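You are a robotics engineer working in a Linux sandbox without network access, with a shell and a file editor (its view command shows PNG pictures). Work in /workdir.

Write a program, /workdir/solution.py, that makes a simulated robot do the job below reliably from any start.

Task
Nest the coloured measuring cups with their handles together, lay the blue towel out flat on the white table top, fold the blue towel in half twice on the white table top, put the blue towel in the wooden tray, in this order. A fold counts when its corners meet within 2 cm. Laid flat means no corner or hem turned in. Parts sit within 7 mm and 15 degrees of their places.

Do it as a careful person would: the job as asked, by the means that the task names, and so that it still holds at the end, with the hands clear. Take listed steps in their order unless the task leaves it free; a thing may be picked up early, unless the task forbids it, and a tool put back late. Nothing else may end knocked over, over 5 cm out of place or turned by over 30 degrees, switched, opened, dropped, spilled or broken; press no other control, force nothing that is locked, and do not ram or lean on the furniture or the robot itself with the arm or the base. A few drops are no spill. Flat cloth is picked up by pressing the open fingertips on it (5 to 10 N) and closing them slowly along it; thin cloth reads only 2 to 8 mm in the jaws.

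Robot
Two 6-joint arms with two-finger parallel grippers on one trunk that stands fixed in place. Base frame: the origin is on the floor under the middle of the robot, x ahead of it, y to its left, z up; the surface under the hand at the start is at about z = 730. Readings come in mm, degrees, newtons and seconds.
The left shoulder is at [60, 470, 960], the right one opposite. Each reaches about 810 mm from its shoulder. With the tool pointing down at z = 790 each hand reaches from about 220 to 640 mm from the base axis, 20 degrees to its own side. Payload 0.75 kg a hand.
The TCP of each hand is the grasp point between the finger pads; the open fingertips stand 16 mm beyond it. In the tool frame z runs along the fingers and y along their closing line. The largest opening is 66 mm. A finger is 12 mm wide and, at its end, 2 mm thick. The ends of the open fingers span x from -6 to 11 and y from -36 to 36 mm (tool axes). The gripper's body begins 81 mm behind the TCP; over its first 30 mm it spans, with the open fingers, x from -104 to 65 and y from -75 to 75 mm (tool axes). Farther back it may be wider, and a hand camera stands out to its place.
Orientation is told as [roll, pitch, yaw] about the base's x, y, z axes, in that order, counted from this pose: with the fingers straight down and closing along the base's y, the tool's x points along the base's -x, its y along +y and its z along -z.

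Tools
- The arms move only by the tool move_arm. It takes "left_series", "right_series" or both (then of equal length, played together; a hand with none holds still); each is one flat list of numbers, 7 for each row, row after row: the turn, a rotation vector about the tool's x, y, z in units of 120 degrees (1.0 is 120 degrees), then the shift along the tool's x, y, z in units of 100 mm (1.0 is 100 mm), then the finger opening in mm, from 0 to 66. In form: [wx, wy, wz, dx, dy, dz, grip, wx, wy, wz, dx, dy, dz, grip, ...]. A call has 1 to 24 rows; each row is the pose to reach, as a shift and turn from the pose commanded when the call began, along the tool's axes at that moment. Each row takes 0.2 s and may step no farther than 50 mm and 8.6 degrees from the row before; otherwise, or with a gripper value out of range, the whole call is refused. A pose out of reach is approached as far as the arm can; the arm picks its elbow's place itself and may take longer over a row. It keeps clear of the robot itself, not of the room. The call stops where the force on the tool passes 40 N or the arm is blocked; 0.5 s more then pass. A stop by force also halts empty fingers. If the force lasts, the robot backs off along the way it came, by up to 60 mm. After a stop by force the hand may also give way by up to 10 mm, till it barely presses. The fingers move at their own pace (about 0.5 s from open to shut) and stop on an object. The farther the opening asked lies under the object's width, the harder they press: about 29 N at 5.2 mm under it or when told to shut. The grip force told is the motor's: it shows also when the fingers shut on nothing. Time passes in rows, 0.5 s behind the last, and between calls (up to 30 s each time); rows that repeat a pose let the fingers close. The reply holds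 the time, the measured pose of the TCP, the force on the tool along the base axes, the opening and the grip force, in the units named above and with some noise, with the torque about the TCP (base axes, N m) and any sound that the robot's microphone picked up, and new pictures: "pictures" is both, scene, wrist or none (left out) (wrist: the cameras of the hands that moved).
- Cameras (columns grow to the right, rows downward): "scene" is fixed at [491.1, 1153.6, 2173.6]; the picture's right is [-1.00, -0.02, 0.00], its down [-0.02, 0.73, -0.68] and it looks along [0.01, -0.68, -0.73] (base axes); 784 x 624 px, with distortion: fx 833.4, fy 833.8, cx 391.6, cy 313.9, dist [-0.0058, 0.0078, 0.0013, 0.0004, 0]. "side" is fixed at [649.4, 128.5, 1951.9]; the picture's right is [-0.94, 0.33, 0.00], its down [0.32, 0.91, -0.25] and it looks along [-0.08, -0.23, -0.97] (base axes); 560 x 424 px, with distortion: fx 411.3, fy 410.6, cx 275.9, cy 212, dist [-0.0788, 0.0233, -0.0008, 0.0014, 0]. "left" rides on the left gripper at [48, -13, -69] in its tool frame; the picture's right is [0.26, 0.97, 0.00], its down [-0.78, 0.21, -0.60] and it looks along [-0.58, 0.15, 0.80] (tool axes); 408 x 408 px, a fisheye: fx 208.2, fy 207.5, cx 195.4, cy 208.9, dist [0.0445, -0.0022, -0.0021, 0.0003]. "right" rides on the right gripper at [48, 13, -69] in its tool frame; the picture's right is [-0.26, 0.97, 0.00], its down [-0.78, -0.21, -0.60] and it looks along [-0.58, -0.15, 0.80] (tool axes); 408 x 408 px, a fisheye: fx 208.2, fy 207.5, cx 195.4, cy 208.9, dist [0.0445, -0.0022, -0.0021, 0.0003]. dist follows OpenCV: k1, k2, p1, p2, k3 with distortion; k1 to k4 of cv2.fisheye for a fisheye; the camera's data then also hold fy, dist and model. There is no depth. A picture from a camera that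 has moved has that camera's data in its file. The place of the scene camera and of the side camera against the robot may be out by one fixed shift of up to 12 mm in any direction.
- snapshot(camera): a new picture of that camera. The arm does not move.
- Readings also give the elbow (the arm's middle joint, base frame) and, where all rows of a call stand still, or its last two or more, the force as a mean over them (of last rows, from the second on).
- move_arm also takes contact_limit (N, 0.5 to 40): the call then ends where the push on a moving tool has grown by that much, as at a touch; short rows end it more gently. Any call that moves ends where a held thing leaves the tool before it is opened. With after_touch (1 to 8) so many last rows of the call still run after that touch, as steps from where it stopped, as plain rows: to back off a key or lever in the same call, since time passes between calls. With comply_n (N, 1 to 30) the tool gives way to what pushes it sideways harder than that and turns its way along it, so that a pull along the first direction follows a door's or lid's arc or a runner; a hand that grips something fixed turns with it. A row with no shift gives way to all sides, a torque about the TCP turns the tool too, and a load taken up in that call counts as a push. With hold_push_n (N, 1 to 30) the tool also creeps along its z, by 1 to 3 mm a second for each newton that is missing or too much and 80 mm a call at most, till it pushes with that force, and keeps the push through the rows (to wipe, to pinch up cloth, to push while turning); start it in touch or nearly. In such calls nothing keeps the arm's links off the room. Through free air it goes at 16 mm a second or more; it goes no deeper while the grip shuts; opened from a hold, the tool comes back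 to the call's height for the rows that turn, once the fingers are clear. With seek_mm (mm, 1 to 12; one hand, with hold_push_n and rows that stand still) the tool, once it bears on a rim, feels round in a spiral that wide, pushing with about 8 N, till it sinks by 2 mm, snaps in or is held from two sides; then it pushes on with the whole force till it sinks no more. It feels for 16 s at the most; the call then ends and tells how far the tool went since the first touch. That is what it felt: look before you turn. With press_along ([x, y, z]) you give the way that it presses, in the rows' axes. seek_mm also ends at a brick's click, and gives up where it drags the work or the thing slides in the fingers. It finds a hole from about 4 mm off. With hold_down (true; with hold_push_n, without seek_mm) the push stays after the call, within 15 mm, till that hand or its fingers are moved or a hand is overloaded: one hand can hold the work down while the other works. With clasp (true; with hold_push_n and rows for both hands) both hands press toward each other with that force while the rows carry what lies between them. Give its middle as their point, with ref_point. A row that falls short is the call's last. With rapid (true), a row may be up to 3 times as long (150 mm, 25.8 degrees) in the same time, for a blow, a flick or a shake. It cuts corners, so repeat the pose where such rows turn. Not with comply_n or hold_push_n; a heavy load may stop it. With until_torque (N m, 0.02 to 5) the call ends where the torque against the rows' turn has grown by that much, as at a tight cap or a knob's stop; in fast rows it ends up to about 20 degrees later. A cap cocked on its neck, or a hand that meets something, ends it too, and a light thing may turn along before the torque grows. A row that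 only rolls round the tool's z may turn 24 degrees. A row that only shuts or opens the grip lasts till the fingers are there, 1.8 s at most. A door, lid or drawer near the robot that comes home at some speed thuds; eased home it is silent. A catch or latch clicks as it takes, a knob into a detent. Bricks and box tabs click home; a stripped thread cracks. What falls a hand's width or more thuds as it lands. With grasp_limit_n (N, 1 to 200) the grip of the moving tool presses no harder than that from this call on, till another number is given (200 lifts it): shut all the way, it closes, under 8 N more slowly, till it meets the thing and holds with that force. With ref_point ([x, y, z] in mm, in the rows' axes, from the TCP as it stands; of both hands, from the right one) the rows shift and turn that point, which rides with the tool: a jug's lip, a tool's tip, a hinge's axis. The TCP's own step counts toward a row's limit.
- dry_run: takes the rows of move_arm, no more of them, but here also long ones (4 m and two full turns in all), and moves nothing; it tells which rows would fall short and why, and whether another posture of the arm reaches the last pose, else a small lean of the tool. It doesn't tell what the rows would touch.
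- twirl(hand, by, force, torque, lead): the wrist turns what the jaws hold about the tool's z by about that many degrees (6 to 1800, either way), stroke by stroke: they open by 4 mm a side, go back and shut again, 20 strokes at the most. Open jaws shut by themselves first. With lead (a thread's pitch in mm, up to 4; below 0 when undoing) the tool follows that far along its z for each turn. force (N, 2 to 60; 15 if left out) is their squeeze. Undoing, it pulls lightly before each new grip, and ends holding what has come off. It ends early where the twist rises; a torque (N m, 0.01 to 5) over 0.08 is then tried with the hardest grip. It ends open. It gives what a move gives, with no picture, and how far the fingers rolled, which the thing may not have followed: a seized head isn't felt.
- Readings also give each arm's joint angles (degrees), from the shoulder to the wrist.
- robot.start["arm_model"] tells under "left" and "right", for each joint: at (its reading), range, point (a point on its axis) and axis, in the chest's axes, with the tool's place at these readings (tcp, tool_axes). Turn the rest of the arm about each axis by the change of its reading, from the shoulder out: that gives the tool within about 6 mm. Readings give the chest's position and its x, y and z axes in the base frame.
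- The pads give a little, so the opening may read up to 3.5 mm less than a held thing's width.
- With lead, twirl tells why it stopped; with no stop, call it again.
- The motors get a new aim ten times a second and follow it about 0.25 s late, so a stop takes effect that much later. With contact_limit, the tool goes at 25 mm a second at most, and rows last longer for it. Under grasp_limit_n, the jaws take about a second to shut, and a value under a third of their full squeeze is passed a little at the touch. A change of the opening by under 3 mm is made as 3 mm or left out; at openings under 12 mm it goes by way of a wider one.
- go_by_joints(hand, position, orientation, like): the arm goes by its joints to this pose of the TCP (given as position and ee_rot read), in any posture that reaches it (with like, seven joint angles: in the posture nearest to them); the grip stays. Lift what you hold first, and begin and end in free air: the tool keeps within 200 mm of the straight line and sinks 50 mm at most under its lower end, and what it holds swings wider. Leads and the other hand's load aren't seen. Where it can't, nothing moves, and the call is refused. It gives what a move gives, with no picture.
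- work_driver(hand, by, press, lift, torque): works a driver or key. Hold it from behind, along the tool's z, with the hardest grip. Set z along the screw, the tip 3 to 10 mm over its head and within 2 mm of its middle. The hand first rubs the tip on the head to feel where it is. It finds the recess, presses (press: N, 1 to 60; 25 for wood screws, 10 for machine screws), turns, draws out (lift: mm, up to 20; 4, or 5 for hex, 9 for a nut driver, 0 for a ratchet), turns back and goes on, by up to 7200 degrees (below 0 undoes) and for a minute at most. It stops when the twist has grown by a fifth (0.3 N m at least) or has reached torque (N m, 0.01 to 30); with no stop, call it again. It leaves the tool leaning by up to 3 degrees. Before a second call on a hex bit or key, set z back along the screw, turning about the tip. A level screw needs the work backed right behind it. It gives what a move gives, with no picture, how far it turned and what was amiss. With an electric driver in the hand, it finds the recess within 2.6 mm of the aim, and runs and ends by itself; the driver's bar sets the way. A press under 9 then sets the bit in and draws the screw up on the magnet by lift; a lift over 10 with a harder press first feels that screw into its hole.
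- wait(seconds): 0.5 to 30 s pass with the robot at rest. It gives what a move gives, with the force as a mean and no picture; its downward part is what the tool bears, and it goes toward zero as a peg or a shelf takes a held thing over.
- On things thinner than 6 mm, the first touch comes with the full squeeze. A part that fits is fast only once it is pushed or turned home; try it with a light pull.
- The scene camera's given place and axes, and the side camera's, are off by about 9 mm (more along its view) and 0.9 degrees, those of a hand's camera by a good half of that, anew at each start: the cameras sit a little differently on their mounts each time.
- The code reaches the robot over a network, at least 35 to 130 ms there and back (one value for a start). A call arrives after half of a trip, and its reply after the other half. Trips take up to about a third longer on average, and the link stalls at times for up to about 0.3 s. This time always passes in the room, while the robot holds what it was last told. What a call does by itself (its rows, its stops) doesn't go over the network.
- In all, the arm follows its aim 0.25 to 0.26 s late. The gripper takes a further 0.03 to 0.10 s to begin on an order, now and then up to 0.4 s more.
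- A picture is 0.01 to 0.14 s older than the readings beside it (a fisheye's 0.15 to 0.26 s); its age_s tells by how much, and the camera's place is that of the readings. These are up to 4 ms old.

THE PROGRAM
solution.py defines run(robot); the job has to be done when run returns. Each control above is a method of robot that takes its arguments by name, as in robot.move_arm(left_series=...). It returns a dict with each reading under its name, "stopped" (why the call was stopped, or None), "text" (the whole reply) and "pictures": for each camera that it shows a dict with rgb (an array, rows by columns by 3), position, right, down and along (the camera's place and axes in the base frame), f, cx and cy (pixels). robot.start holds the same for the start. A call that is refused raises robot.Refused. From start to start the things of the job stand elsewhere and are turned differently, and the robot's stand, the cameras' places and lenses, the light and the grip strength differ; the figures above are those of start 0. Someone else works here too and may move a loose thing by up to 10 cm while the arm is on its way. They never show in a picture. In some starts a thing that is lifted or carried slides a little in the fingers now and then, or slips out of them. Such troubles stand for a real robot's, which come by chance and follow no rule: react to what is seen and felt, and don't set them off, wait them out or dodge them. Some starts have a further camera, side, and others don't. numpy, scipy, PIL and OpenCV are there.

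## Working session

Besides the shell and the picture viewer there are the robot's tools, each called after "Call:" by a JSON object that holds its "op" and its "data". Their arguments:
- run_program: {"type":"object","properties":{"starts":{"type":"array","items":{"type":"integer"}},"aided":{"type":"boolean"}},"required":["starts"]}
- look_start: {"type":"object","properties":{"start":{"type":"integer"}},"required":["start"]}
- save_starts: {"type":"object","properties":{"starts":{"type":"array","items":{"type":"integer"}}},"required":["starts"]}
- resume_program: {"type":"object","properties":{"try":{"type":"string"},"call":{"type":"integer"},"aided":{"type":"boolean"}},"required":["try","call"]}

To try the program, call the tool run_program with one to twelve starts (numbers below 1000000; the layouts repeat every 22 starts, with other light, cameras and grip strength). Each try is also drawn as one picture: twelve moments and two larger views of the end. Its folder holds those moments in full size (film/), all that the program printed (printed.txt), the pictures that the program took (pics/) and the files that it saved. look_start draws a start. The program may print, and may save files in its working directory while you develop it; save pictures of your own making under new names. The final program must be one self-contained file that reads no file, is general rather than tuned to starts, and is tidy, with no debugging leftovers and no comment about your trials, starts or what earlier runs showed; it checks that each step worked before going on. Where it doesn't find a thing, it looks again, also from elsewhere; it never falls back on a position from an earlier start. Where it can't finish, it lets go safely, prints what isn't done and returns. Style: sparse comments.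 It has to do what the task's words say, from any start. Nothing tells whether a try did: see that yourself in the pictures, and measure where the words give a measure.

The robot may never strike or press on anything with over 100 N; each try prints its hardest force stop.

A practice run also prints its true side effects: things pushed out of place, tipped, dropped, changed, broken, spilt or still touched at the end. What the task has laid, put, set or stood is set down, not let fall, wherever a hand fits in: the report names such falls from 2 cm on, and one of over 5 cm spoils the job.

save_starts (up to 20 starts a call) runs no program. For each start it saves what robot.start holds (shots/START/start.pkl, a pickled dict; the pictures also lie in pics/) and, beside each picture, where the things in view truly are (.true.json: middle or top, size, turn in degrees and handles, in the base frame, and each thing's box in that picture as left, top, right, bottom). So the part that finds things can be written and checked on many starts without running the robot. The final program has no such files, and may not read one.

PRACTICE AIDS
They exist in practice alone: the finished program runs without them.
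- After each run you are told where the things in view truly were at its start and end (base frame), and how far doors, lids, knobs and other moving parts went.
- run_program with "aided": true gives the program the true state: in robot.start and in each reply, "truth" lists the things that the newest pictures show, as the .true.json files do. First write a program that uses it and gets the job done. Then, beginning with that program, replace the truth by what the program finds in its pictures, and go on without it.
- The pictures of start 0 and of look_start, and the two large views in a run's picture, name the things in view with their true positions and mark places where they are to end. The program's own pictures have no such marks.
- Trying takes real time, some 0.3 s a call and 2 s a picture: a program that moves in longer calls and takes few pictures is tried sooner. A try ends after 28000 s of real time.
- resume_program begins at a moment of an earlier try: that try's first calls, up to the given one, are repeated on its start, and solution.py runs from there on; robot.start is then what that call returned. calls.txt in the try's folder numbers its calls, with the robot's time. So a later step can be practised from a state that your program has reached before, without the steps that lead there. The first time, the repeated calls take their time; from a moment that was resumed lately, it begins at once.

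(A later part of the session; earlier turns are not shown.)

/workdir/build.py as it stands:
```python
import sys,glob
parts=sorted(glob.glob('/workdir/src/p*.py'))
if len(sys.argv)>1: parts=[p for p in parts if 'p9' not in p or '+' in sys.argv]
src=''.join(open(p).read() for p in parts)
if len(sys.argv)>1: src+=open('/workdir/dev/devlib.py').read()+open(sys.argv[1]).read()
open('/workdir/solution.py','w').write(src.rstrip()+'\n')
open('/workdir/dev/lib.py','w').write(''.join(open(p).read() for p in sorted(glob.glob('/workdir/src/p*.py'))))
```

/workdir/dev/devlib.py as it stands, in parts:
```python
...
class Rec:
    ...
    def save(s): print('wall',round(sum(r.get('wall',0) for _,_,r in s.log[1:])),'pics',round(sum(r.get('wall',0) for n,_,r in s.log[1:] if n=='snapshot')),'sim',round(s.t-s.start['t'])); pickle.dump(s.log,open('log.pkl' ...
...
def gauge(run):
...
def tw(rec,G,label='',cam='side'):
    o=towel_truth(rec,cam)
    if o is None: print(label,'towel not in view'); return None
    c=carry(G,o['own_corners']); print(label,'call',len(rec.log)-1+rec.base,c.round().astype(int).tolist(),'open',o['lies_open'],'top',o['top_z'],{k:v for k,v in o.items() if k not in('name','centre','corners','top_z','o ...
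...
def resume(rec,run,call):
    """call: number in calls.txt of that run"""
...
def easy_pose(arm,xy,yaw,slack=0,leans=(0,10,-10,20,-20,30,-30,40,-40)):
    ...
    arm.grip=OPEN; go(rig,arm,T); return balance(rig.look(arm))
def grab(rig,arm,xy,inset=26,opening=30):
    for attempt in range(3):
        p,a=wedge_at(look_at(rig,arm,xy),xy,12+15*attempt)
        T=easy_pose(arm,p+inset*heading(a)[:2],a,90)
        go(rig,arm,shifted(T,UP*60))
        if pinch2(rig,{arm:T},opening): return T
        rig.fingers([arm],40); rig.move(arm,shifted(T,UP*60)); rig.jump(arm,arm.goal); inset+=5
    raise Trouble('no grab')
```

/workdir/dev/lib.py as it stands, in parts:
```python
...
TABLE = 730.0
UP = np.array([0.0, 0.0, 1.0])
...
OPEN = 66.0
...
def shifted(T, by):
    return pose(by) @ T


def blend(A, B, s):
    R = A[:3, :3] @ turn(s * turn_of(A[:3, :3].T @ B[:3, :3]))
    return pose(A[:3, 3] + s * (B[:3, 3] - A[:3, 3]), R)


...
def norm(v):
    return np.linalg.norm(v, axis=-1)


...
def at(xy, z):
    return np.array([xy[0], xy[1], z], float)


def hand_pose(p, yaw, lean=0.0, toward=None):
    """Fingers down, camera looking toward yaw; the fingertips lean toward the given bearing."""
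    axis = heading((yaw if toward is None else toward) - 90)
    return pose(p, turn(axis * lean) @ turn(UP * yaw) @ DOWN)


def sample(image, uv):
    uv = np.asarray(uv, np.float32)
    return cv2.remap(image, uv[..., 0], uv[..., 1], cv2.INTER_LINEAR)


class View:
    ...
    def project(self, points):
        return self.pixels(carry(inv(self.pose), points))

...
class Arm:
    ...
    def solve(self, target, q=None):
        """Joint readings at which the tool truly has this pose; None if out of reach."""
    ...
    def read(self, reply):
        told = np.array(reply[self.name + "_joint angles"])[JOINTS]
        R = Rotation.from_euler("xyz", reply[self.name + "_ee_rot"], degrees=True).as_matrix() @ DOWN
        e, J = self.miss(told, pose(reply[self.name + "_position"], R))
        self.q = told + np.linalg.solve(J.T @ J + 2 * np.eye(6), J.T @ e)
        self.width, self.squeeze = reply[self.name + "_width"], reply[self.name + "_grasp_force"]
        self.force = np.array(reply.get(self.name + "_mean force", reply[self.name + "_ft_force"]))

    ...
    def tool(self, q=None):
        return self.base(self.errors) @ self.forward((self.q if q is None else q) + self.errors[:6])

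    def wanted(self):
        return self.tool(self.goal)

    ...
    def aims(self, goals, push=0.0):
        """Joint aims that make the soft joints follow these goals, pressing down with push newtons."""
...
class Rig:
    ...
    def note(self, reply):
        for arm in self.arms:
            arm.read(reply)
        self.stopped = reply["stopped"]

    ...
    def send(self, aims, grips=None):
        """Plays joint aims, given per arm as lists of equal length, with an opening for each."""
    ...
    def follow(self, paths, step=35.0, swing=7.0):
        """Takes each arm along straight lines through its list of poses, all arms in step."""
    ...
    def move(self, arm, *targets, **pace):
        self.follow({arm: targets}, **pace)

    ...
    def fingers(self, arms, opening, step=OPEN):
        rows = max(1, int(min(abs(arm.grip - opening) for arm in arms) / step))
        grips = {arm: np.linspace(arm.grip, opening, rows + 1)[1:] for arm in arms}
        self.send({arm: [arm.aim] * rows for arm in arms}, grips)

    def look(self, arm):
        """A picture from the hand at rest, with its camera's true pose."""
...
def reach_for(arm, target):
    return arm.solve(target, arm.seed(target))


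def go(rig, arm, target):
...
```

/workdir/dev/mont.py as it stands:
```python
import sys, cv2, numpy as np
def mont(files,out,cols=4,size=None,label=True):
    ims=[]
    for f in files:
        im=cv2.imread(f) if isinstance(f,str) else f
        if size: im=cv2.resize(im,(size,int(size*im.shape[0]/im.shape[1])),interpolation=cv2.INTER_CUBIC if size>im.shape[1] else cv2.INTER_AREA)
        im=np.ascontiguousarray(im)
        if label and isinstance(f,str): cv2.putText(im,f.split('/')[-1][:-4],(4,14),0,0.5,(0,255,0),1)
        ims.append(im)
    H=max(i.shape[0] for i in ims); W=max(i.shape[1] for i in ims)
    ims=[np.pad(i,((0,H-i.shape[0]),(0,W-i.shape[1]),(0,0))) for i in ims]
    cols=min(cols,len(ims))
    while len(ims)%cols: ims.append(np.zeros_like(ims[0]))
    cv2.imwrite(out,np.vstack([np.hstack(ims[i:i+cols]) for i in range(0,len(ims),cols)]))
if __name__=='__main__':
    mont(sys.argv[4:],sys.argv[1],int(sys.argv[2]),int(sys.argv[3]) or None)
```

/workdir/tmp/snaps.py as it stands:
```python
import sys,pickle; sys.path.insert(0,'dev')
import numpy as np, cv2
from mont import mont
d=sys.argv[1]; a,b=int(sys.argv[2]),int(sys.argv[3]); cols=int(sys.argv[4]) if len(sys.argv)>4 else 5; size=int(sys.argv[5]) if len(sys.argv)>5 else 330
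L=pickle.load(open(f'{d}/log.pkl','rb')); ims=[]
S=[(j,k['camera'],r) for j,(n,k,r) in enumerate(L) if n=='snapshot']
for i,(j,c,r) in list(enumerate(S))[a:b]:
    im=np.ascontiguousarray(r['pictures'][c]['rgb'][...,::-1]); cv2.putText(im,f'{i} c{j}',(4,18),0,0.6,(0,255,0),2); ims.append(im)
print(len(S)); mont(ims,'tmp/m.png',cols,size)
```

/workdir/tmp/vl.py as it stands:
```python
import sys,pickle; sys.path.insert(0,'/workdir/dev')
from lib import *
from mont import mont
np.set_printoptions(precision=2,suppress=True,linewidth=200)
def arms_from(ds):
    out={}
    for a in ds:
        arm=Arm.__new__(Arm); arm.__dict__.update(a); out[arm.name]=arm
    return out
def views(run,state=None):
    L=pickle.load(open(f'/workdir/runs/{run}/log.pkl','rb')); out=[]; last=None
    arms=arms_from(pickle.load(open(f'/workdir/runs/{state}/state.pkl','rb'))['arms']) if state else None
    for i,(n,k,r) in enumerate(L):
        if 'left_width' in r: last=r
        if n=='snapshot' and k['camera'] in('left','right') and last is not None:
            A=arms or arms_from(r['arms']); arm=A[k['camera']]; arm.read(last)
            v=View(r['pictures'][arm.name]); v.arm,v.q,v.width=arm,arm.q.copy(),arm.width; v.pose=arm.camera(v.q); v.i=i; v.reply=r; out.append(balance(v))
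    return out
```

View /workdir/tmp/m.png

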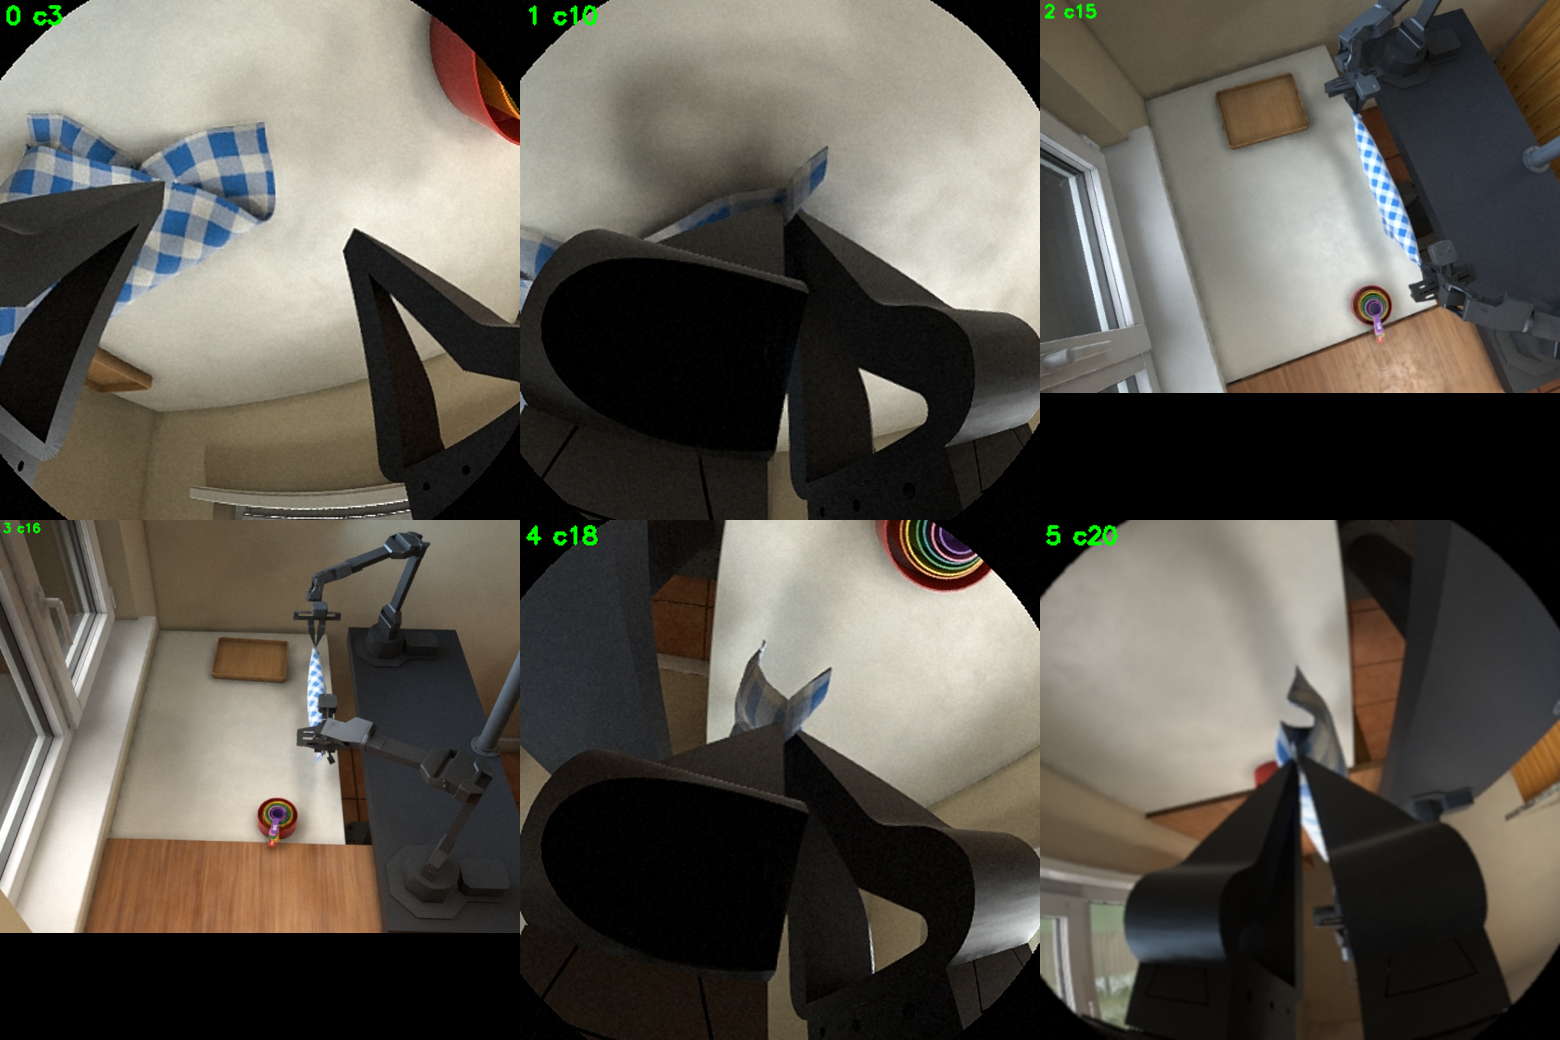

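```bash
cd /workdir && python3 - <<'E'
s=open('dev/devlib.py').read()
s=s.replace("def grab(rig,arm,xy,inset=26,opening=30)","def grab(rig,arm,xy,inset=34,opening=50)")
open('dev/devlib.py','w').write(s)
E
cat > dev/e5.py <<'E'

def both(x,w,z,yc=-100,yl=-90,yr=90,lean=0,tl=None,tr=None): return hand_pose((x,yc+w/2,z),yl,lean,tl),hand_pose((x,yc-w/2,z),yr,lean,tr)
def run2(rig,seq,**k): rig.follow({rig.left:[s[0] for s in seq],rig.right:[s[1] for s in seq]},**k)
def run(robot):
    rec=Rec(robot)
    try:
        rig=resume(rec,'021_start0',351); G=gauge('010_start0'); L,R=rig.arms
        run2(rig,[both(285,450,1000,lean=15),both(300,450,960,lean=15),both(400,450,860,lean=15,tl=-45,tr=45),both(510,450,765,lean=15,tl=-40,tr=40)],step=25)
        rig.fingers([L],50); rig.move(L,shifted(L.wanted(),(-60,0,100)))
        c=tw(rec,G,'ears'); rec.snapshot(camera='scene')
        T=grab(rig,L,c[0][:2]); rig.follow({L:[shifted(T,UP*60)],R:[shifted(R.wanted(),UP*60)]},step=15)
        for w in (330,360,372):
            run2(rig,[both(500,w,1060,lean=40,yl=-45,yr=45)],step=30)
            print(w,L.force,R.force,norm(L.tool()[:3,3]-R.tool()[:3,3]),L.width,R.width)
        tw(rec,G,'curtain'); rec.snapshot(camera='scene')
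        run2(rig,[both(530,372,1010,lean=40,yl=-45,yr=45),both(420,372,870,lean=20,yl=-45,yr=45),both(300,372,752,lean=0,yl=-45,yr=45)],step=20)
        tw(rec,G,'down'); rig.fingers([L,R],50,10); rig.follow({a:[shifted(a.wanted(),UP*120)] for a in rig.arms}); tw(rec,G,'released')
        L.grip=R.grip=OPEN; run2(rig,[both(400,300,950,lean=15,yl=-45,yr=45)]); rig.look(L); rig.look(R)
    finally: rec.save()
E
python3 build.py dev/e5.py; cat > tmp/dry.py <<'E'
# kinematic dry run of an experiment: python3 dry.py RUN  (no cloth)
E
cat > tmp/c2.py <<'E'
from vl import *
exec(open('/workdir/dev/devlib.py').read()); exec(open('/workdir/dev/e5.py').read())
A=arms_from(pickle.load(open('/workdir/runs/021_start0/log.pkl','rb'))[-1][2]['arms']); L,R=A['left'],A['right']
for s in [both(285,450,1000,lean=15),both(300,450,960,lean=15),both(400,450,860,lean=15,tl=-45,tr=45),both(510,450,765,lean=15,tl=-40,tr=40),both(500,330,1060,lean=40,yl=-45,yr=45),both(530,372,1010,lean=40,yl=-45,yr=45),both(420,372,870,lean=20,yl=-45,yr=45),both(300,372,752,lean=0,yl=-45,yr=45),both(400,300,950,lean=15,yl=-45,yr=45)]:
    print(reach_for(L,s[0]),reach_for(R,s[1]))
E
cd tmp; python3 c2.py
```

```text
[ 51.8   2.7  99.7  12.3  64.  -37.6] [ 20.4 -20.4 123.7  18.5  70.9 -75.5]
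[ 50.    6.4 102.8  13.4  57.6 -40.9] [ 19.3 -15.1 127.1  19.6  62.8 -79.2]
[ 44.6  23.6  98.2   2.2  41.3 -41.4] [ 18.    7.2 123.9  15.3  35.  -82.6]
[ 36.3  47.1  75.5   3.5  40.4 -50.6] [ 13.8  34.4 101.8  16.6  30.  -88.5]
[41.2 21.8 68.8  5.1 47.6 -1.1] [ 16.3   2.1  96.4  27.8  46.6 -41.5]
[36.9 24.8 73.7  9.6 40.1 -8. ] [ 12.1   8.5  98.   34.3  41.5 -51.9]
[46.3 27.3 90.8  1.3 40.   5.8] [ 21.9   9.3 119.7  17.8  32.3 -35.7]
[57.1 38.3 95.4  2.3 44.5 16.1] [ 36.   21.3 131.2   4.4  26.5 -11.6]
[50.9 27.5 73.2  0.6 62.5 10.2] [ 29.5   3.1 108.9   8.5  52.6 -19.8]
```

Call:
{"op": "resume_program", "data": {"try": "021_start0", "call": 351, "aided": true}}

```text
start 0: the program ran to its end; ended at 519 s after 29 calls; force stops 0; side effects: none; picture: runs/022_start0/film.png
truly, at the start (base frame, mm): plastic measure middle [636.0, 111.0, 753.0], turned 6.0 degrees; plastic measure middle [681.0, -105.0, 753.0], turned 37.0 degrees; plastic measure middle [308.0, 231.0, 753.0], turned -155.0 degrees; plastic measure middle [350.0, 98.0, 752.0], turned 174.0 degrees; plastic measure middle [545.0, 270.0, 752.0], turned 146.0 degrees; plastic measure middle [519.0, -9.0, 752.0], turned -3.0 degrees; plastic measure middle [337.0, -41.0, 751.0], turned 172.0 degrees; blue towel middle [505.0, -223.0, 758.0], its own corners [[544.0, -225.0, 731.0], [477.0, -349.0, 731.0], [553.0, -265.0, 731.0], [487.0, -93.0, 731.0]], 18% lying open; white table top top [595.0, -190.0, 730.0], turned 90.0 degrees; wooden tray top [555.0, -499.0, 736.0], turned -93.0 degrees
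truly, at the end (base frame, mm): plastic measure middle [452.0, 262.0, 753.0], turned 81.0 degrees; plastic measure middle [448.0, 263.0, 757.0], turned 85.0 degrees; plastic measure middle [450.0, 265.0, 761.0], turned 82.0 degrees; plastic measure middle [452.0, 267.0, 764.0], turned 79.0 degrees; plastic measure middle [452.0, 270.0, 768.0], turned 79.0 degrees; plastic measure middle [453.0, 270.0, 771.0], turned 79.0 degrees; plastic measure middle [451.0, 272.0, 775.0], turned 81.0 degrees; blue towel middle [378.0, -48.0, 739.0], its own corners [[275.0, 108.0, 745.0], [304.0, -295.0, 735.0], [377.0, -31.0, 731.0], [554.0, 131.0, 731.0]], 49% lying open; white table top top [595.0, -190.0, 730.0], turned 90.0 degrees; wooden tray top [555.0, -499.0, 736.0], turned -93.0 degrees; wooden tray middle [555.0, -499.0, 745.0], turned -93.0 degrees
ears call 355 [[300, -12, 732], [514, -341, 754], [294, -184, 731], [546, 134, 738]] open 0.59 top 769.0 
 wedge 0.93 [304.  -11.6] 350 off truth [4. 0.]
 pose left (350, 10)
 touch left [ 1.3 -0.7  3.1] [-4.1  7.7  3.7] pressed [ 1.1 -0.5  2.7] [ 1.8 -3.6  7.4] shut [0.6 0.1 2.4] [ 2.4 -4.6  6.6] w 2.9 g 11.3
330 [-0.3 -0.3 -3.7] [ 0.9  0.1 -3.4] 330.06384801647175 2.6 1.8
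360 [ 7.7 -6.1  1.6] [ 6.8  2.  -0.5] 357.4593015446016 2.6 1.8
372 [ 8.  -8.1  2.6] [7.  3.6 0.3] 368.0727603466485 2.6 1.8
curtain call 369 [[488, 112, 1037], [494, -290, 1032], [483, -37, 931], [576, 132, 822]] open 0.2 top 1057.0 
down call 372 [[288, 115, 756], [290, -299, 739], [374, -27, 731], [548, 135, 731]] open 0.48 top 767.0 
released call 375 [[271, 108, 745], [301, -295, 735], [373, -30, 731], [550, 132, 731]] open 0.49 top 766.0 
wall 113 pics 11 sim 47
```

```bash
cd /workdir; rm -f tmp/m.png; python3 tmp/snaps.py runs/022_start0 0 17 3 560; tail -1 runs/022_start0/calls.txt
```

```text
9
380 518.6 s snapshot
```

View /workdir/tmp/m.png

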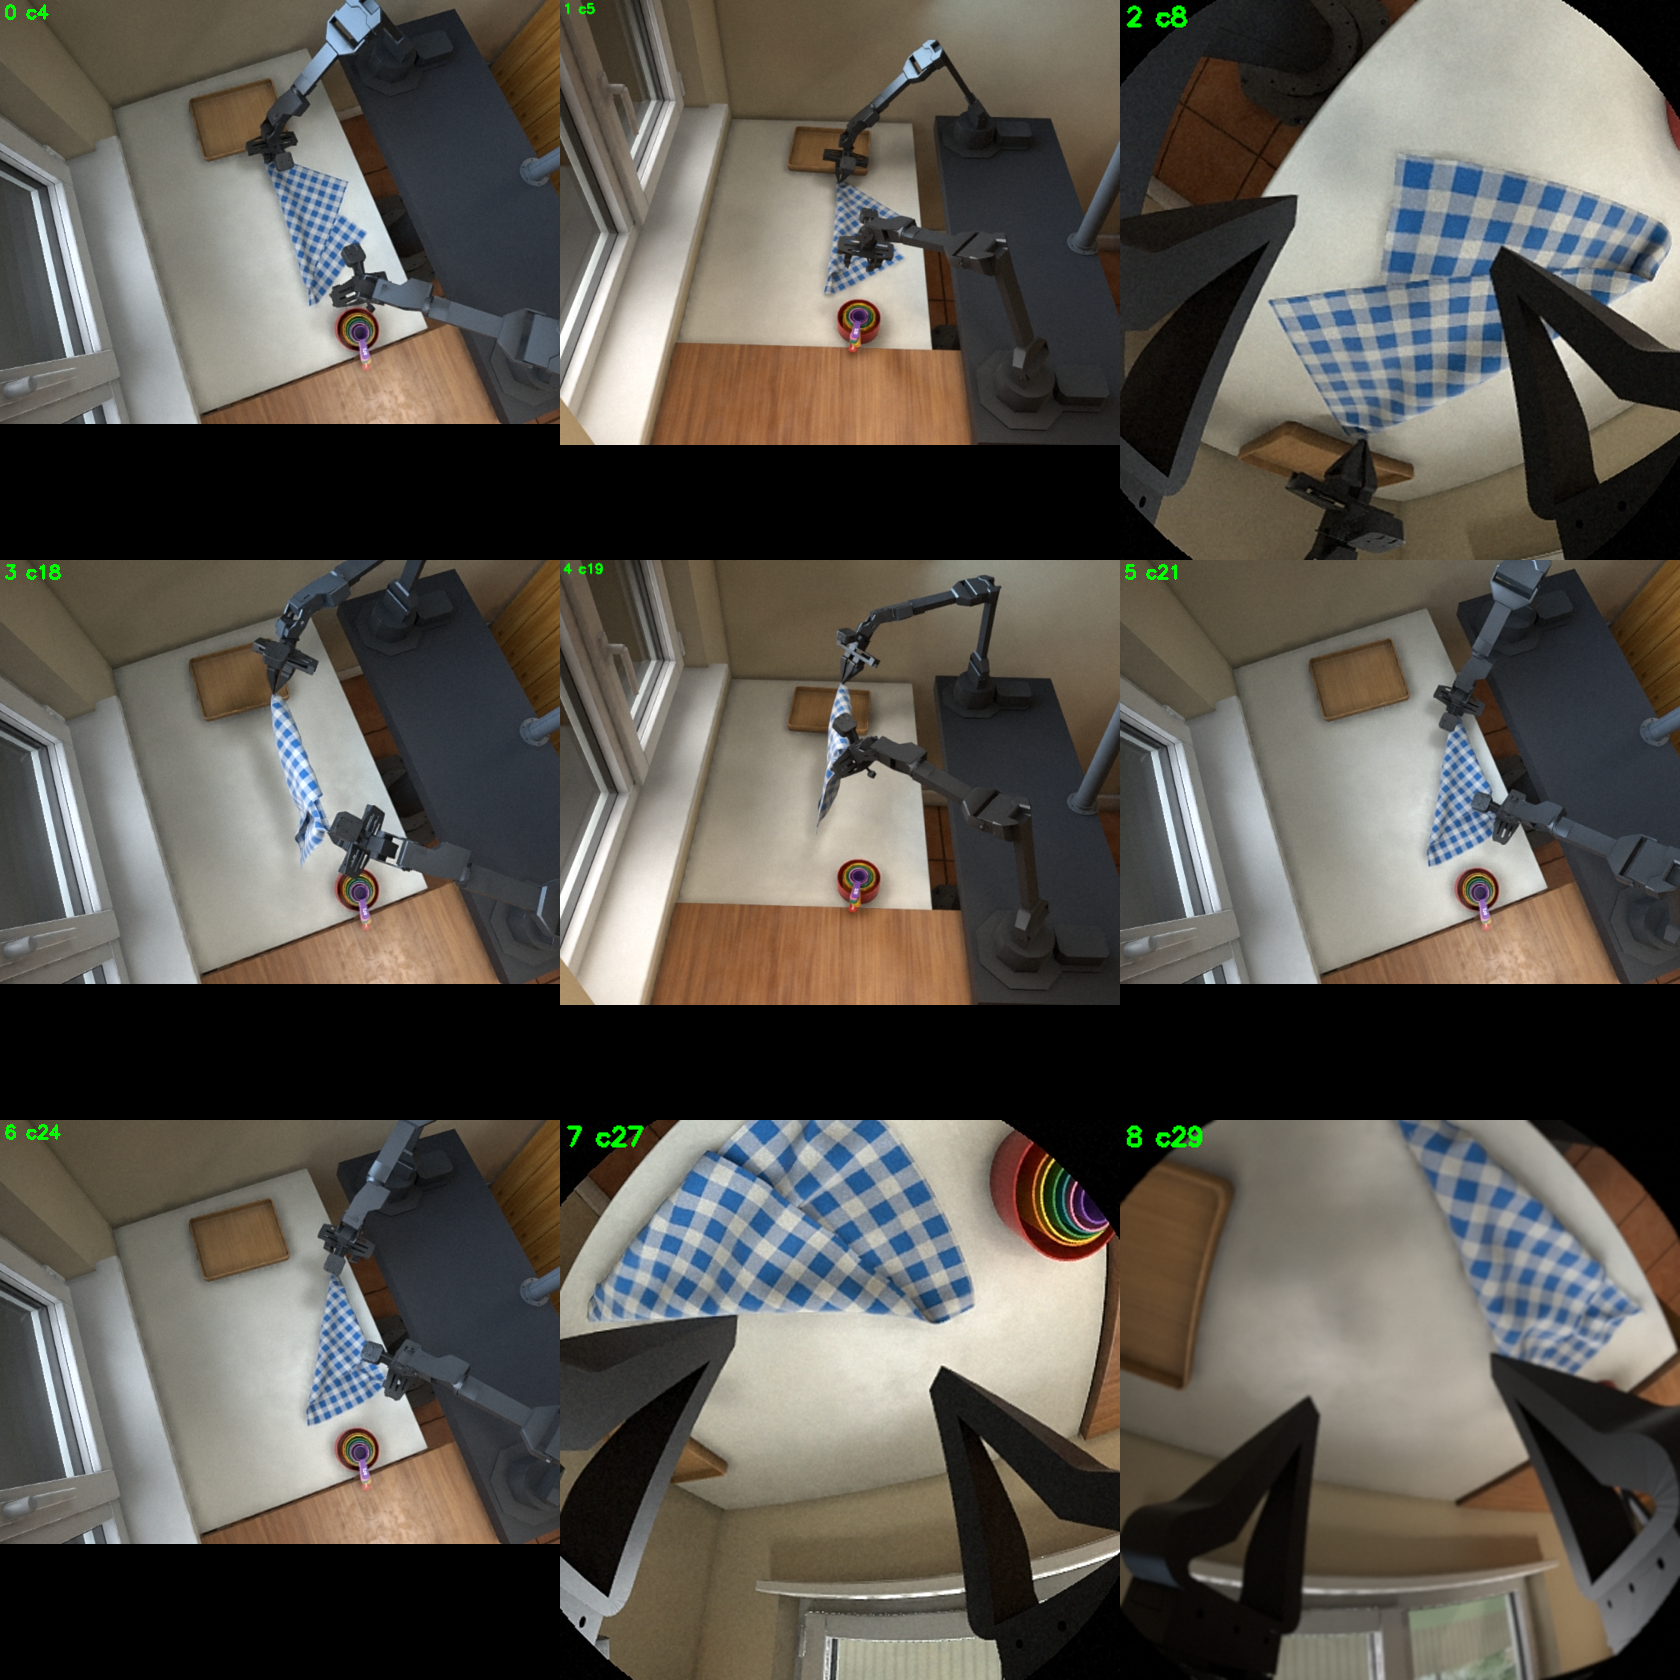

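```bash
cd /workdir && cat >> dev/devlib.py <<'E'
def both(x,w,z,yc=-100,yl=-90,yr=90,lean=0,tl=None,tr=None): return hand_pose((x,yc+w/2,z),yl,lean,tl),hand_pose((x,yc-w/2,z),yr,lean,tr)
def run2(rig,seq,**k): rig.follow({rig.left:[s[0] for s in seq],rig.right:[s[1] for s in seq]},**k)
def overview(rig,x=430,yc=-100):
    rig.left.grip=rig.right.grip=OPEN
    run2(rig,[(hand_pose((x+10,yc+190,940),-45,12),hand_pose((x+20,yc-190,940),45,0,0))]); rig.note(rig.robot.wait(seconds=0.5))
    return [rig.robot.snapshot(camera=n) for n in ('left','right')]
E
cat > dev/e5.py <<'E'

def run(robot):
    rec=Rec(robot)
    try:
        rig=resume(rec,'022_start0',352); G=gauge('010_start0'); L,R=rig.arms
        rig.fingers([R],50); rig.move(R,shifted(R.wanted(),(-60,0,100)))
        c=tw(rec,G,'ears')
        T=grab(rig,R,c[2][:2]); rig.follow({R:[shifted(T,UP*60)],L:[shifted(L.wanted(),UP*60)]},step=15)
        for w in (320,345,355):
            run2(rig,[both(500,w,1060,lean=40,yl=-45,yr=45)],step=30)
            print(w,L.force,R.force,norm(L.tool()[:3,3]-R.tool()[:3,3]),L.width,R.width)
        tw(rec,G,'curtain'); rec.snapshot(camera='scene')
        run2(rig,[both(530,355,1010,lean=40,yl=-45,yr=45),both(420,355,870,lean=20,yl=-45,yr=45),both(300,355,765,lean=0,yl=-45,yr=45)],step=20)
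        tw(rec,G,'down'); rig.look(L); rig.look(R); rig.fingers([L,R],60,10); rig.follow({a:[shifted(a.wanted(),UP*120)] for a in rig.arms}); rig.look(L); rig.look(R)
        overview(rig); tw(rec,G,'released')
    finally: rec.save()
E
python3 build.py dev/e5.py; head -353 runs/022_start0/calls.txt | tail -3
```

```text
351 471.8 s snapshot
352 476.1 s move_arm
353 477.4 s move_arm
```

Call:
{"op": "resume_program", "data": {"try": "022_start0", "call": 352, "aided": true}}

```text
start 0: the program ran to its end; ended at 528 s after 34 calls; force stops 0; side effects: none; picture: runs/023_start0/film.png
truly, at the start (base frame, mm): plastic measure middle [636.0, 111.0, 753.0], turned 6.0 degrees; plastic measure middle [681.0, -105.0, 753.0], turned 37.0 degrees; plastic measure middle [308.0, 231.0, 753.0], turned -155.0 degrees; plastic measure middle [350.0, 98.0, 752.0], turned 174.0 degrees; plastic measure middle [545.0, 270.0, 752.0], turned 146.0 degrees; plastic measure middle [519.0, -9.0, 752.0], turned -3.0 degrees; plastic measure middle [337.0, -41.0, 751.0], turned 172.0 degrees; blue towel middle [505.0, -223.0, 758.0], its own corners [[544.0, -225.0, 731.0], [477.0, -349.0, 731.0], [553.0, -265.0, 731.0], [487.0, -93.0, 731.0]], 18% lying open; white table top top [595.0, -190.0, 730.0], turned 90.0 degrees; wooden tray top [555.0, -499.0, 736.0], turned -93.0 degrees
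truly, at the end (base frame, mm): plastic measure middle [452.0, 262.0, 753.0], turned 81.0 degrees; plastic measure middle [448.0, 263.0, 757.0], turned 85.0 degrees; plastic measure middle [450.0, 265.0, 761.0], turned 82.0 degrees; plastic measure middle [452.0, 267.0, 764.0], turned 79.0 degrees; plastic measure middle [452.0, 270.0, 768.0], turned 79.0 degrees; plastic measure middle [453.0, 270.0, 771.0], turned 79.0 degrees; plastic measure middle [451.0, 272.0, 775.0], turned 81.0 degrees; blue towel middle [415.0, -94.0, 735.0], its own corners [[475.0, 112.0, 731.0], [556.0, -307.0, 731.0], [264.0, -293.0, 733.0], [257.0, 81.0, 740.0]], 82% lying open; white table top top [595.0, -190.0, 730.0], turned 90.0 degrees; wooden tray top [555.0, -499.0, 736.0], turned -93.0 degrees; wooden tray middle [555.0, -499.0, 745.0], turned -93.0 degrees
ears call 355 [[298, -4, 732], [533, -331, 737], [295, -177, 731], [511, 156, 767]] open 0.58 top 767.0 
 wedge 0.97 [ 294.3 -178.6] 10 off truth [-1. -2.]
 pose right (10, 0)
 touch right [2.4 2.  5. ] [-3.8 -4.1  3.8] pressed [1.9 1.6 4.3] [1.1 0.9 1.6] shut [0.9 1.4 3.4] [-0.6 -0.6  4.9] w 2.9 g 6.0
320 [ 0.3  0.1 -3.5] [-5.  -0.3 -2.7] 320.42469159054906 2.1 2.9
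345 [ 6.8 -7.4  1.5] [7.6 2.4 0.3] 344.8150471243417 2.1 2.9
355 [ 6.9 -7.1  1.7] [7.1 2.  0.3] 354.1681814450939 2.1 2.9
curtain call 368 [[458, 97, 790], [530, -307, 796], [478, -280, 1028], [479, 98, 1041]] open 0.19 top 1050.0 
down call 371 [[471, 113, 731], [553, -306, 731], [273, -292, 756], [280, 98, 774]] open 0.78 top 774.0 
released call 386 [[471, 113, 731], [553, -306, 731], [261, -293, 733], [253, 81, 740]] open 0.82 top 770.0 
wall 246 pics 21 sim 51
```

```bash
cd /workdir; rm -f tmp/m.png; python3 tmp/snaps.py runs/023_start0 1 17 4 450; tail -1 runs/023_start0/calls.txt
```

```text
12
386 527.6 s snapshot
```

View /workdir/tmp/m.png

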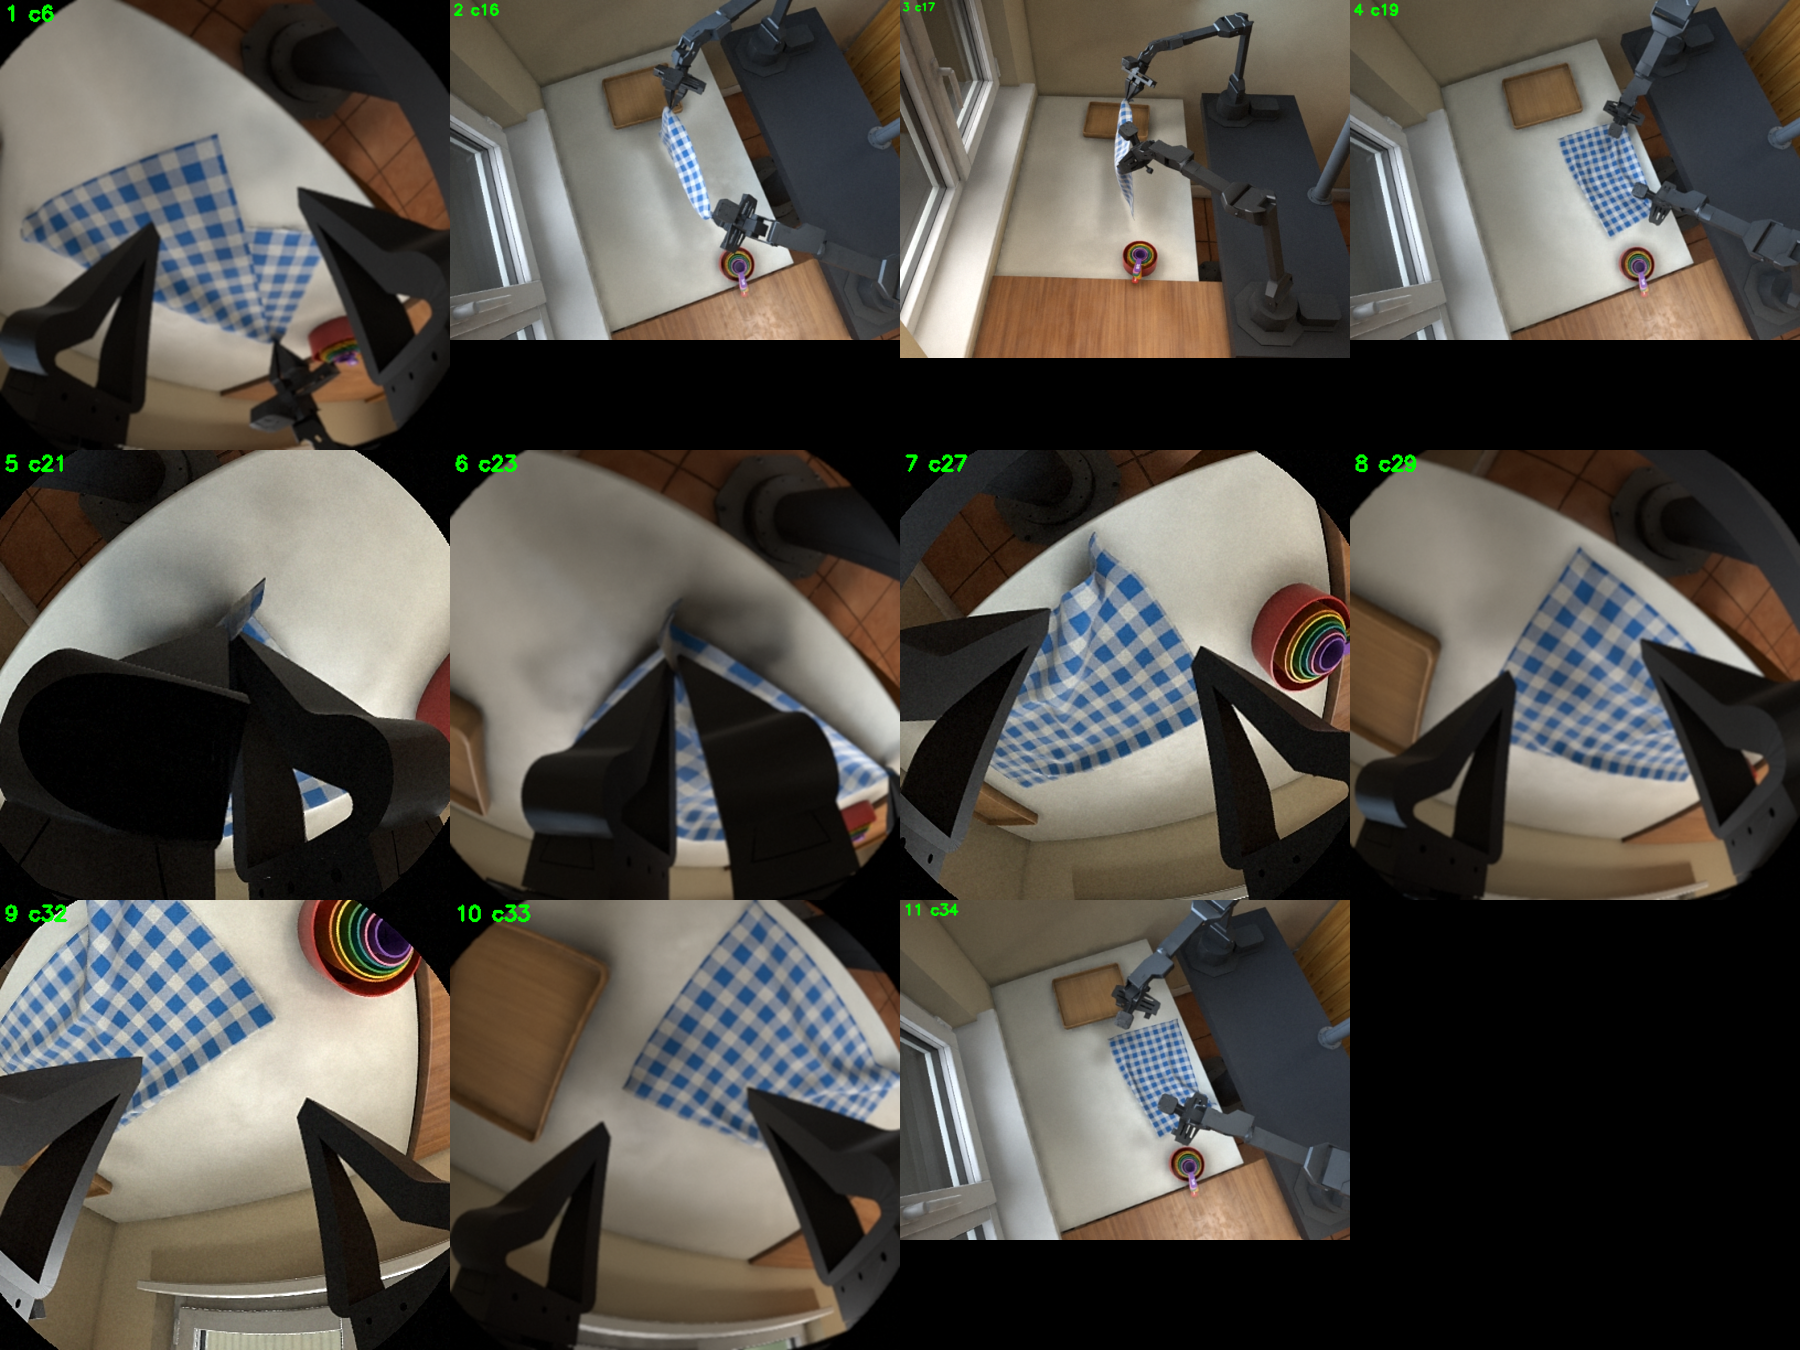

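```bash
cd /workdir && cat >> dev/devlib.py <<'E'
def drag(rig,arm,xy,to,yaw,push=5,opening=16,step=10):
    xy,to=np.array(xy,float),np.array(to,float)
    far=max((xy,to),key=lambda p:norm(p-arm.shoulder[:2]))
    T=easy_pose(arm,far,yaw,90); A=shifted(T,at(xy-far,0)); B=shifted(T,at(to-far,0))
    arm.grip=opening; go(rig,arm,shifted(A,UP*60)); rig.move(arm,shifted(A,UP*14),step=25); rig.move(arm,shifted(A,UP*2),step=4)
    n=math.ceil(norm(to-xy)/step); qs=[arm.goal]
    for s in np.arange(1,n+1)/n: qs.append(arm.solve(shifted(blend(A,B,s),UP*2),qs[-1]))
    arm.way=np.zeros(6)
    rig.send({arm:arm.aims([qs[0]]*2+qs[1:],push)}); print(' dragged',arm.tool()[:3,3]-B[:3,3],arm.force)
    rig.move(arm,shifted(B,UP*15),shifted(B,UP*70),step=25)
def sides(c): print('   sides',[round(norm(c[i]-c[(i+1)%4])) for i in range(4)],'diag',round(norm(c[0]-c[2])),round(norm(c[1]-c[3])))
E
cat > dev/e5.py <<'E'

def run(robot):
    rec=Rec(robot)
    try:
        rig=resume(rec,'023_start0',386); G=gauge('010_start0'); L,R=rig.arms
        drag(rig,L,(455,95),(535,112),-45); sides(tw(rec,G,'a'))
        drag(rig,L,(278,68),(280,115),-45); c=tw(rec,G,'b'); sides(c)
        drag(rig,R,c[2][:2]+[16,16],c[2][:2]+[16,2],45); c=tw(rec,G,'c'); sides(c)
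        L.grip=R.grip=OPEN; run2(rig,[(hand_pose((360,40,960),-45,8),hand_pose((360,-240,960),45,8))]); rig.look(L); rig.look(R)
    finally: rec.save()
E
python3 build.py dev/e5.py
```

```text
(no output)
```

Call:
{"op": "resume_program", "data": {"try": "023_start0", "call": 386, "aided": true}}

```text
start 0: the program ran to its end; ended at 558 s after 23 calls; force stops 0; side effects: none; picture: runs/024_start0/film.png
truly, at the start (base frame, mm): plastic measure middle [636.0, 111.0, 753.0], turned 6.0 degrees; plastic measure middle [681.0, -105.0, 753.0], turned 37.0 degrees; plastic measure middle [308.0, 231.0, 753.0], turned -155.0 degrees; plastic measure middle [350.0, 98.0, 752.0], turned 174.0 degrees; plastic measure middle [545.0, 270.0, 752.0], turned 146.0 degrees; plastic measure middle [519.0, -9.0, 752.0], turned -3.0 degrees; plastic measure middle [337.0, -41.0, 751.0], turned 172.0 degrees; blue towel middle [505.0, -223.0, 758.0], its own corners [[544.0, -225.0, 731.0], [477.0, -349.0, 731.0], [553.0, -265.0, 731.0], [487.0, -93.0, 731.0]], 18% lying open; white table top top [595.0, -190.0, 730.0], turned 90.0 degrees; wooden tray top [555.0, -499.0, 736.0], turned -93.0 degrees
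truly, at the end (base frame, mm): plastic measure middle [452.0, 262.0, 753.0], turned 81.0 degrees; plastic measure middle [448.0, 263.0, 757.0], turned 85.0 degrees; plastic measure middle [450.0, 265.0, 761.0], turned 82.0 degrees; plastic measure middle [452.0, 267.0, 764.0], turned 79.0 degrees; plastic measure middle [452.0, 270.0, 768.0], turned 79.0 degrees; plastic measure middle [453.0, 270.0, 771.0], turned 79.0 degrees; plastic measure middle [451.0, 272.0, 775.0], turned 81.0 degrees; blue towel middle [433.0, -85.0, 732.0], its own corners [[545.0, 118.0, 731.0], [558.0, -307.0, 731.0], [262.0, -284.0, 731.0], [315.0, 146.0, 732.0]], 91% lying open; white table top top [595.0, -190.0, 730.0], turned 90.0 degrees; wooden tray top [555.0, -499.0, 736.0], turned -93.0 degrees; wooden tray middle [555.0, -499.0, 745.0], turned -93.0 degrees
 pose left (-45, 20)
 dragged [-3.6 -4.3  2.5] [-9.1  4.6  9.7]
a call 392 [[544, 124, 731], [553, -305, 731], [259, -269, 732], [326, 157, 731]] open 0.9 top 751.0 
   sides [429, 295, 431, 221] diag 485 515
 pose left (-45, 0)
 dragged [-1.5 -0.7  1.4] [ 4.2 -8.8 -0.6]
b call 398 [[544, 124, 731], [553, -305, 731], [259, -269, 732], [326, 157, 731]] open 0.9 top 751.0 
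   sides [429, 295, 431, 221] diag 485 515
 pose right (45, 0)
 dragged [0.6 2.9 3.3] [3.3 6.3 4.7]
c call 404 [[541, 119, 731], [555, -306, 731], [258, -284, 731], [311, 146, 732]] open 0.91 top 750.0 
   sides [425, 297, 433, 232] diag 492 514
wall 67 pics 6 sim 30
```

```bash
cd /workdir; rm -f tmp/m.png; python3 tmp/snaps.py runs/024_start0 0 17 3 560; tail -1 runs/024_start0/calls.txt
```

```text
5
409 558.0 s snapshot
```

View /workdir/tmp/m.png

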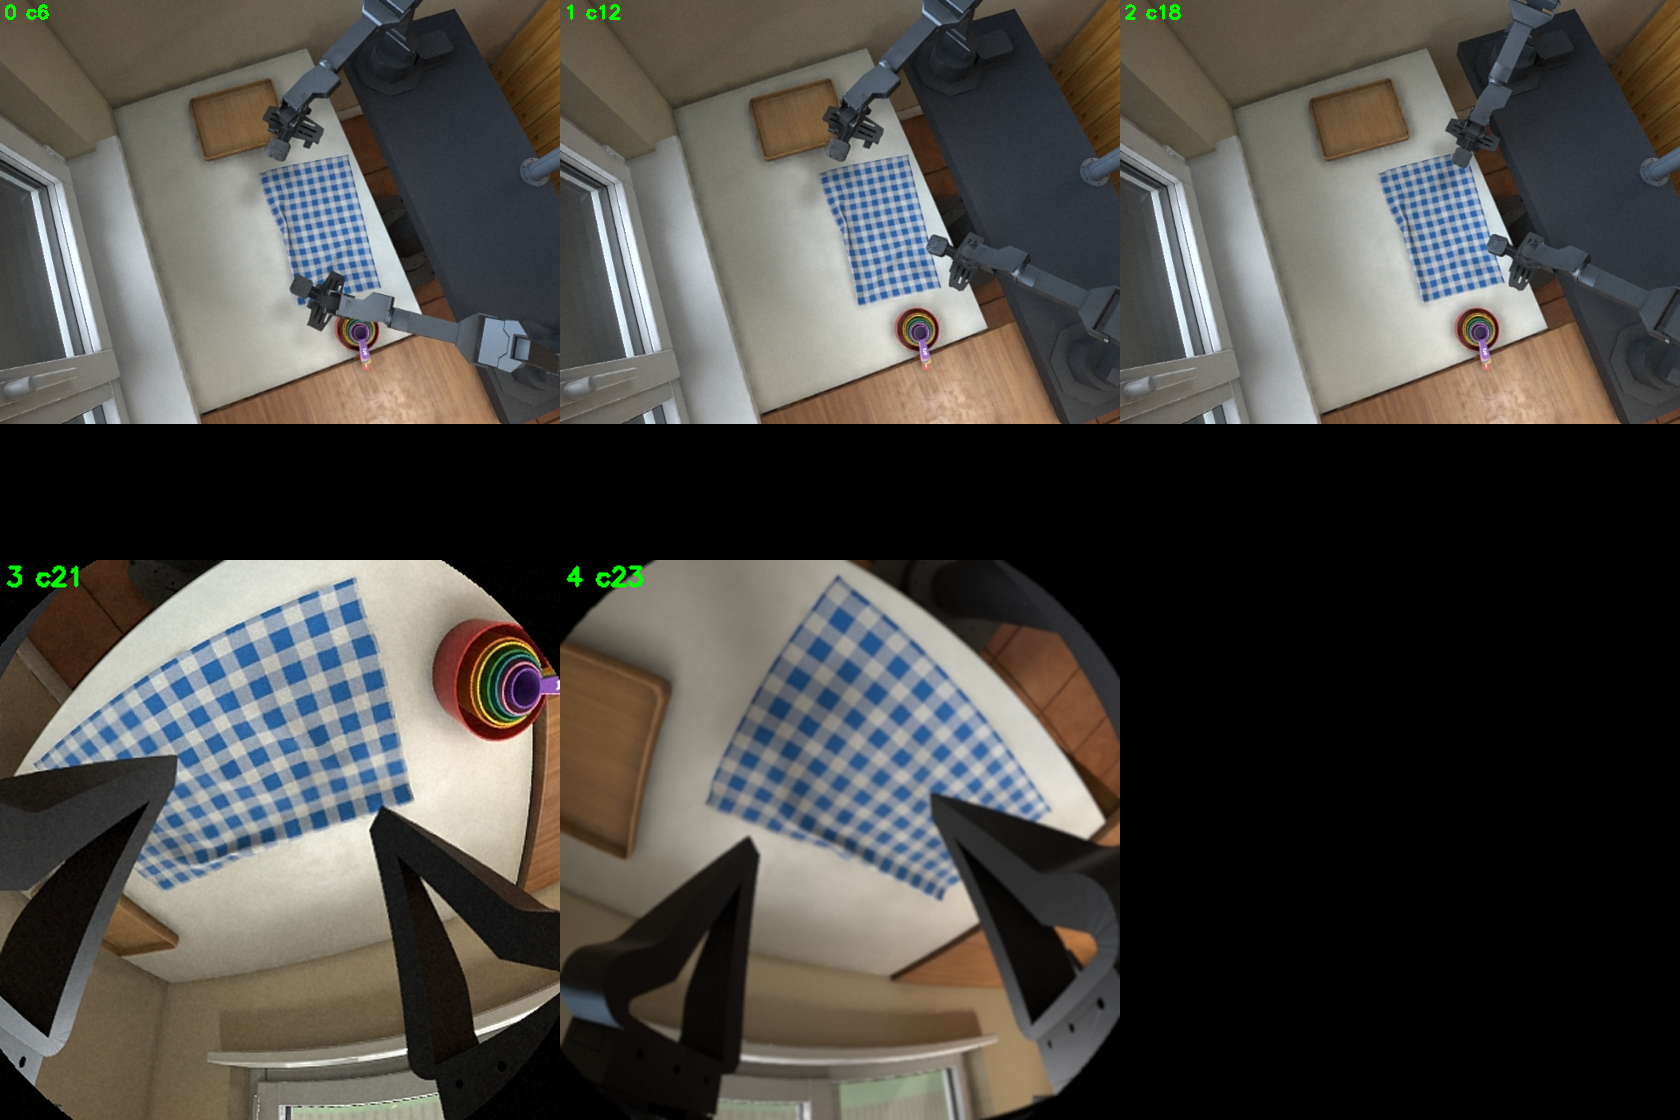

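```bash
cd /workdir && cat > tmp/rect.py <<'E'
from vl import *
def rect(v,x0=220,x1=620,y0=-360,y1=200,cell=0.7,z=TABLE+1):
    P=np.stack(np.meshgrid(np.arange(y1,y0,-cell),np.arange(x1,x0,-cell)),-1)[...,::-1]; P=np.dstack([P,np.full(P.shape[:2],z)])
    return np.ascontiguousarray(sample(v.rgb,v.project(P))[...,::-1])
if __name__=='__main__':
    ims=[]
    for a in sys.argv[1:]:
        run,idx=a.split(':'); V=views(run)
        ims+=[rect(V[int(i)]) for i in idx.split(',')]
    mont(ims,'/workdir/tmp/m.png',2,800)
E
cd tmp; python3 rect.py 024_start0:-2,-1 023_start0:-4,-2
```

```text
(no output)
```

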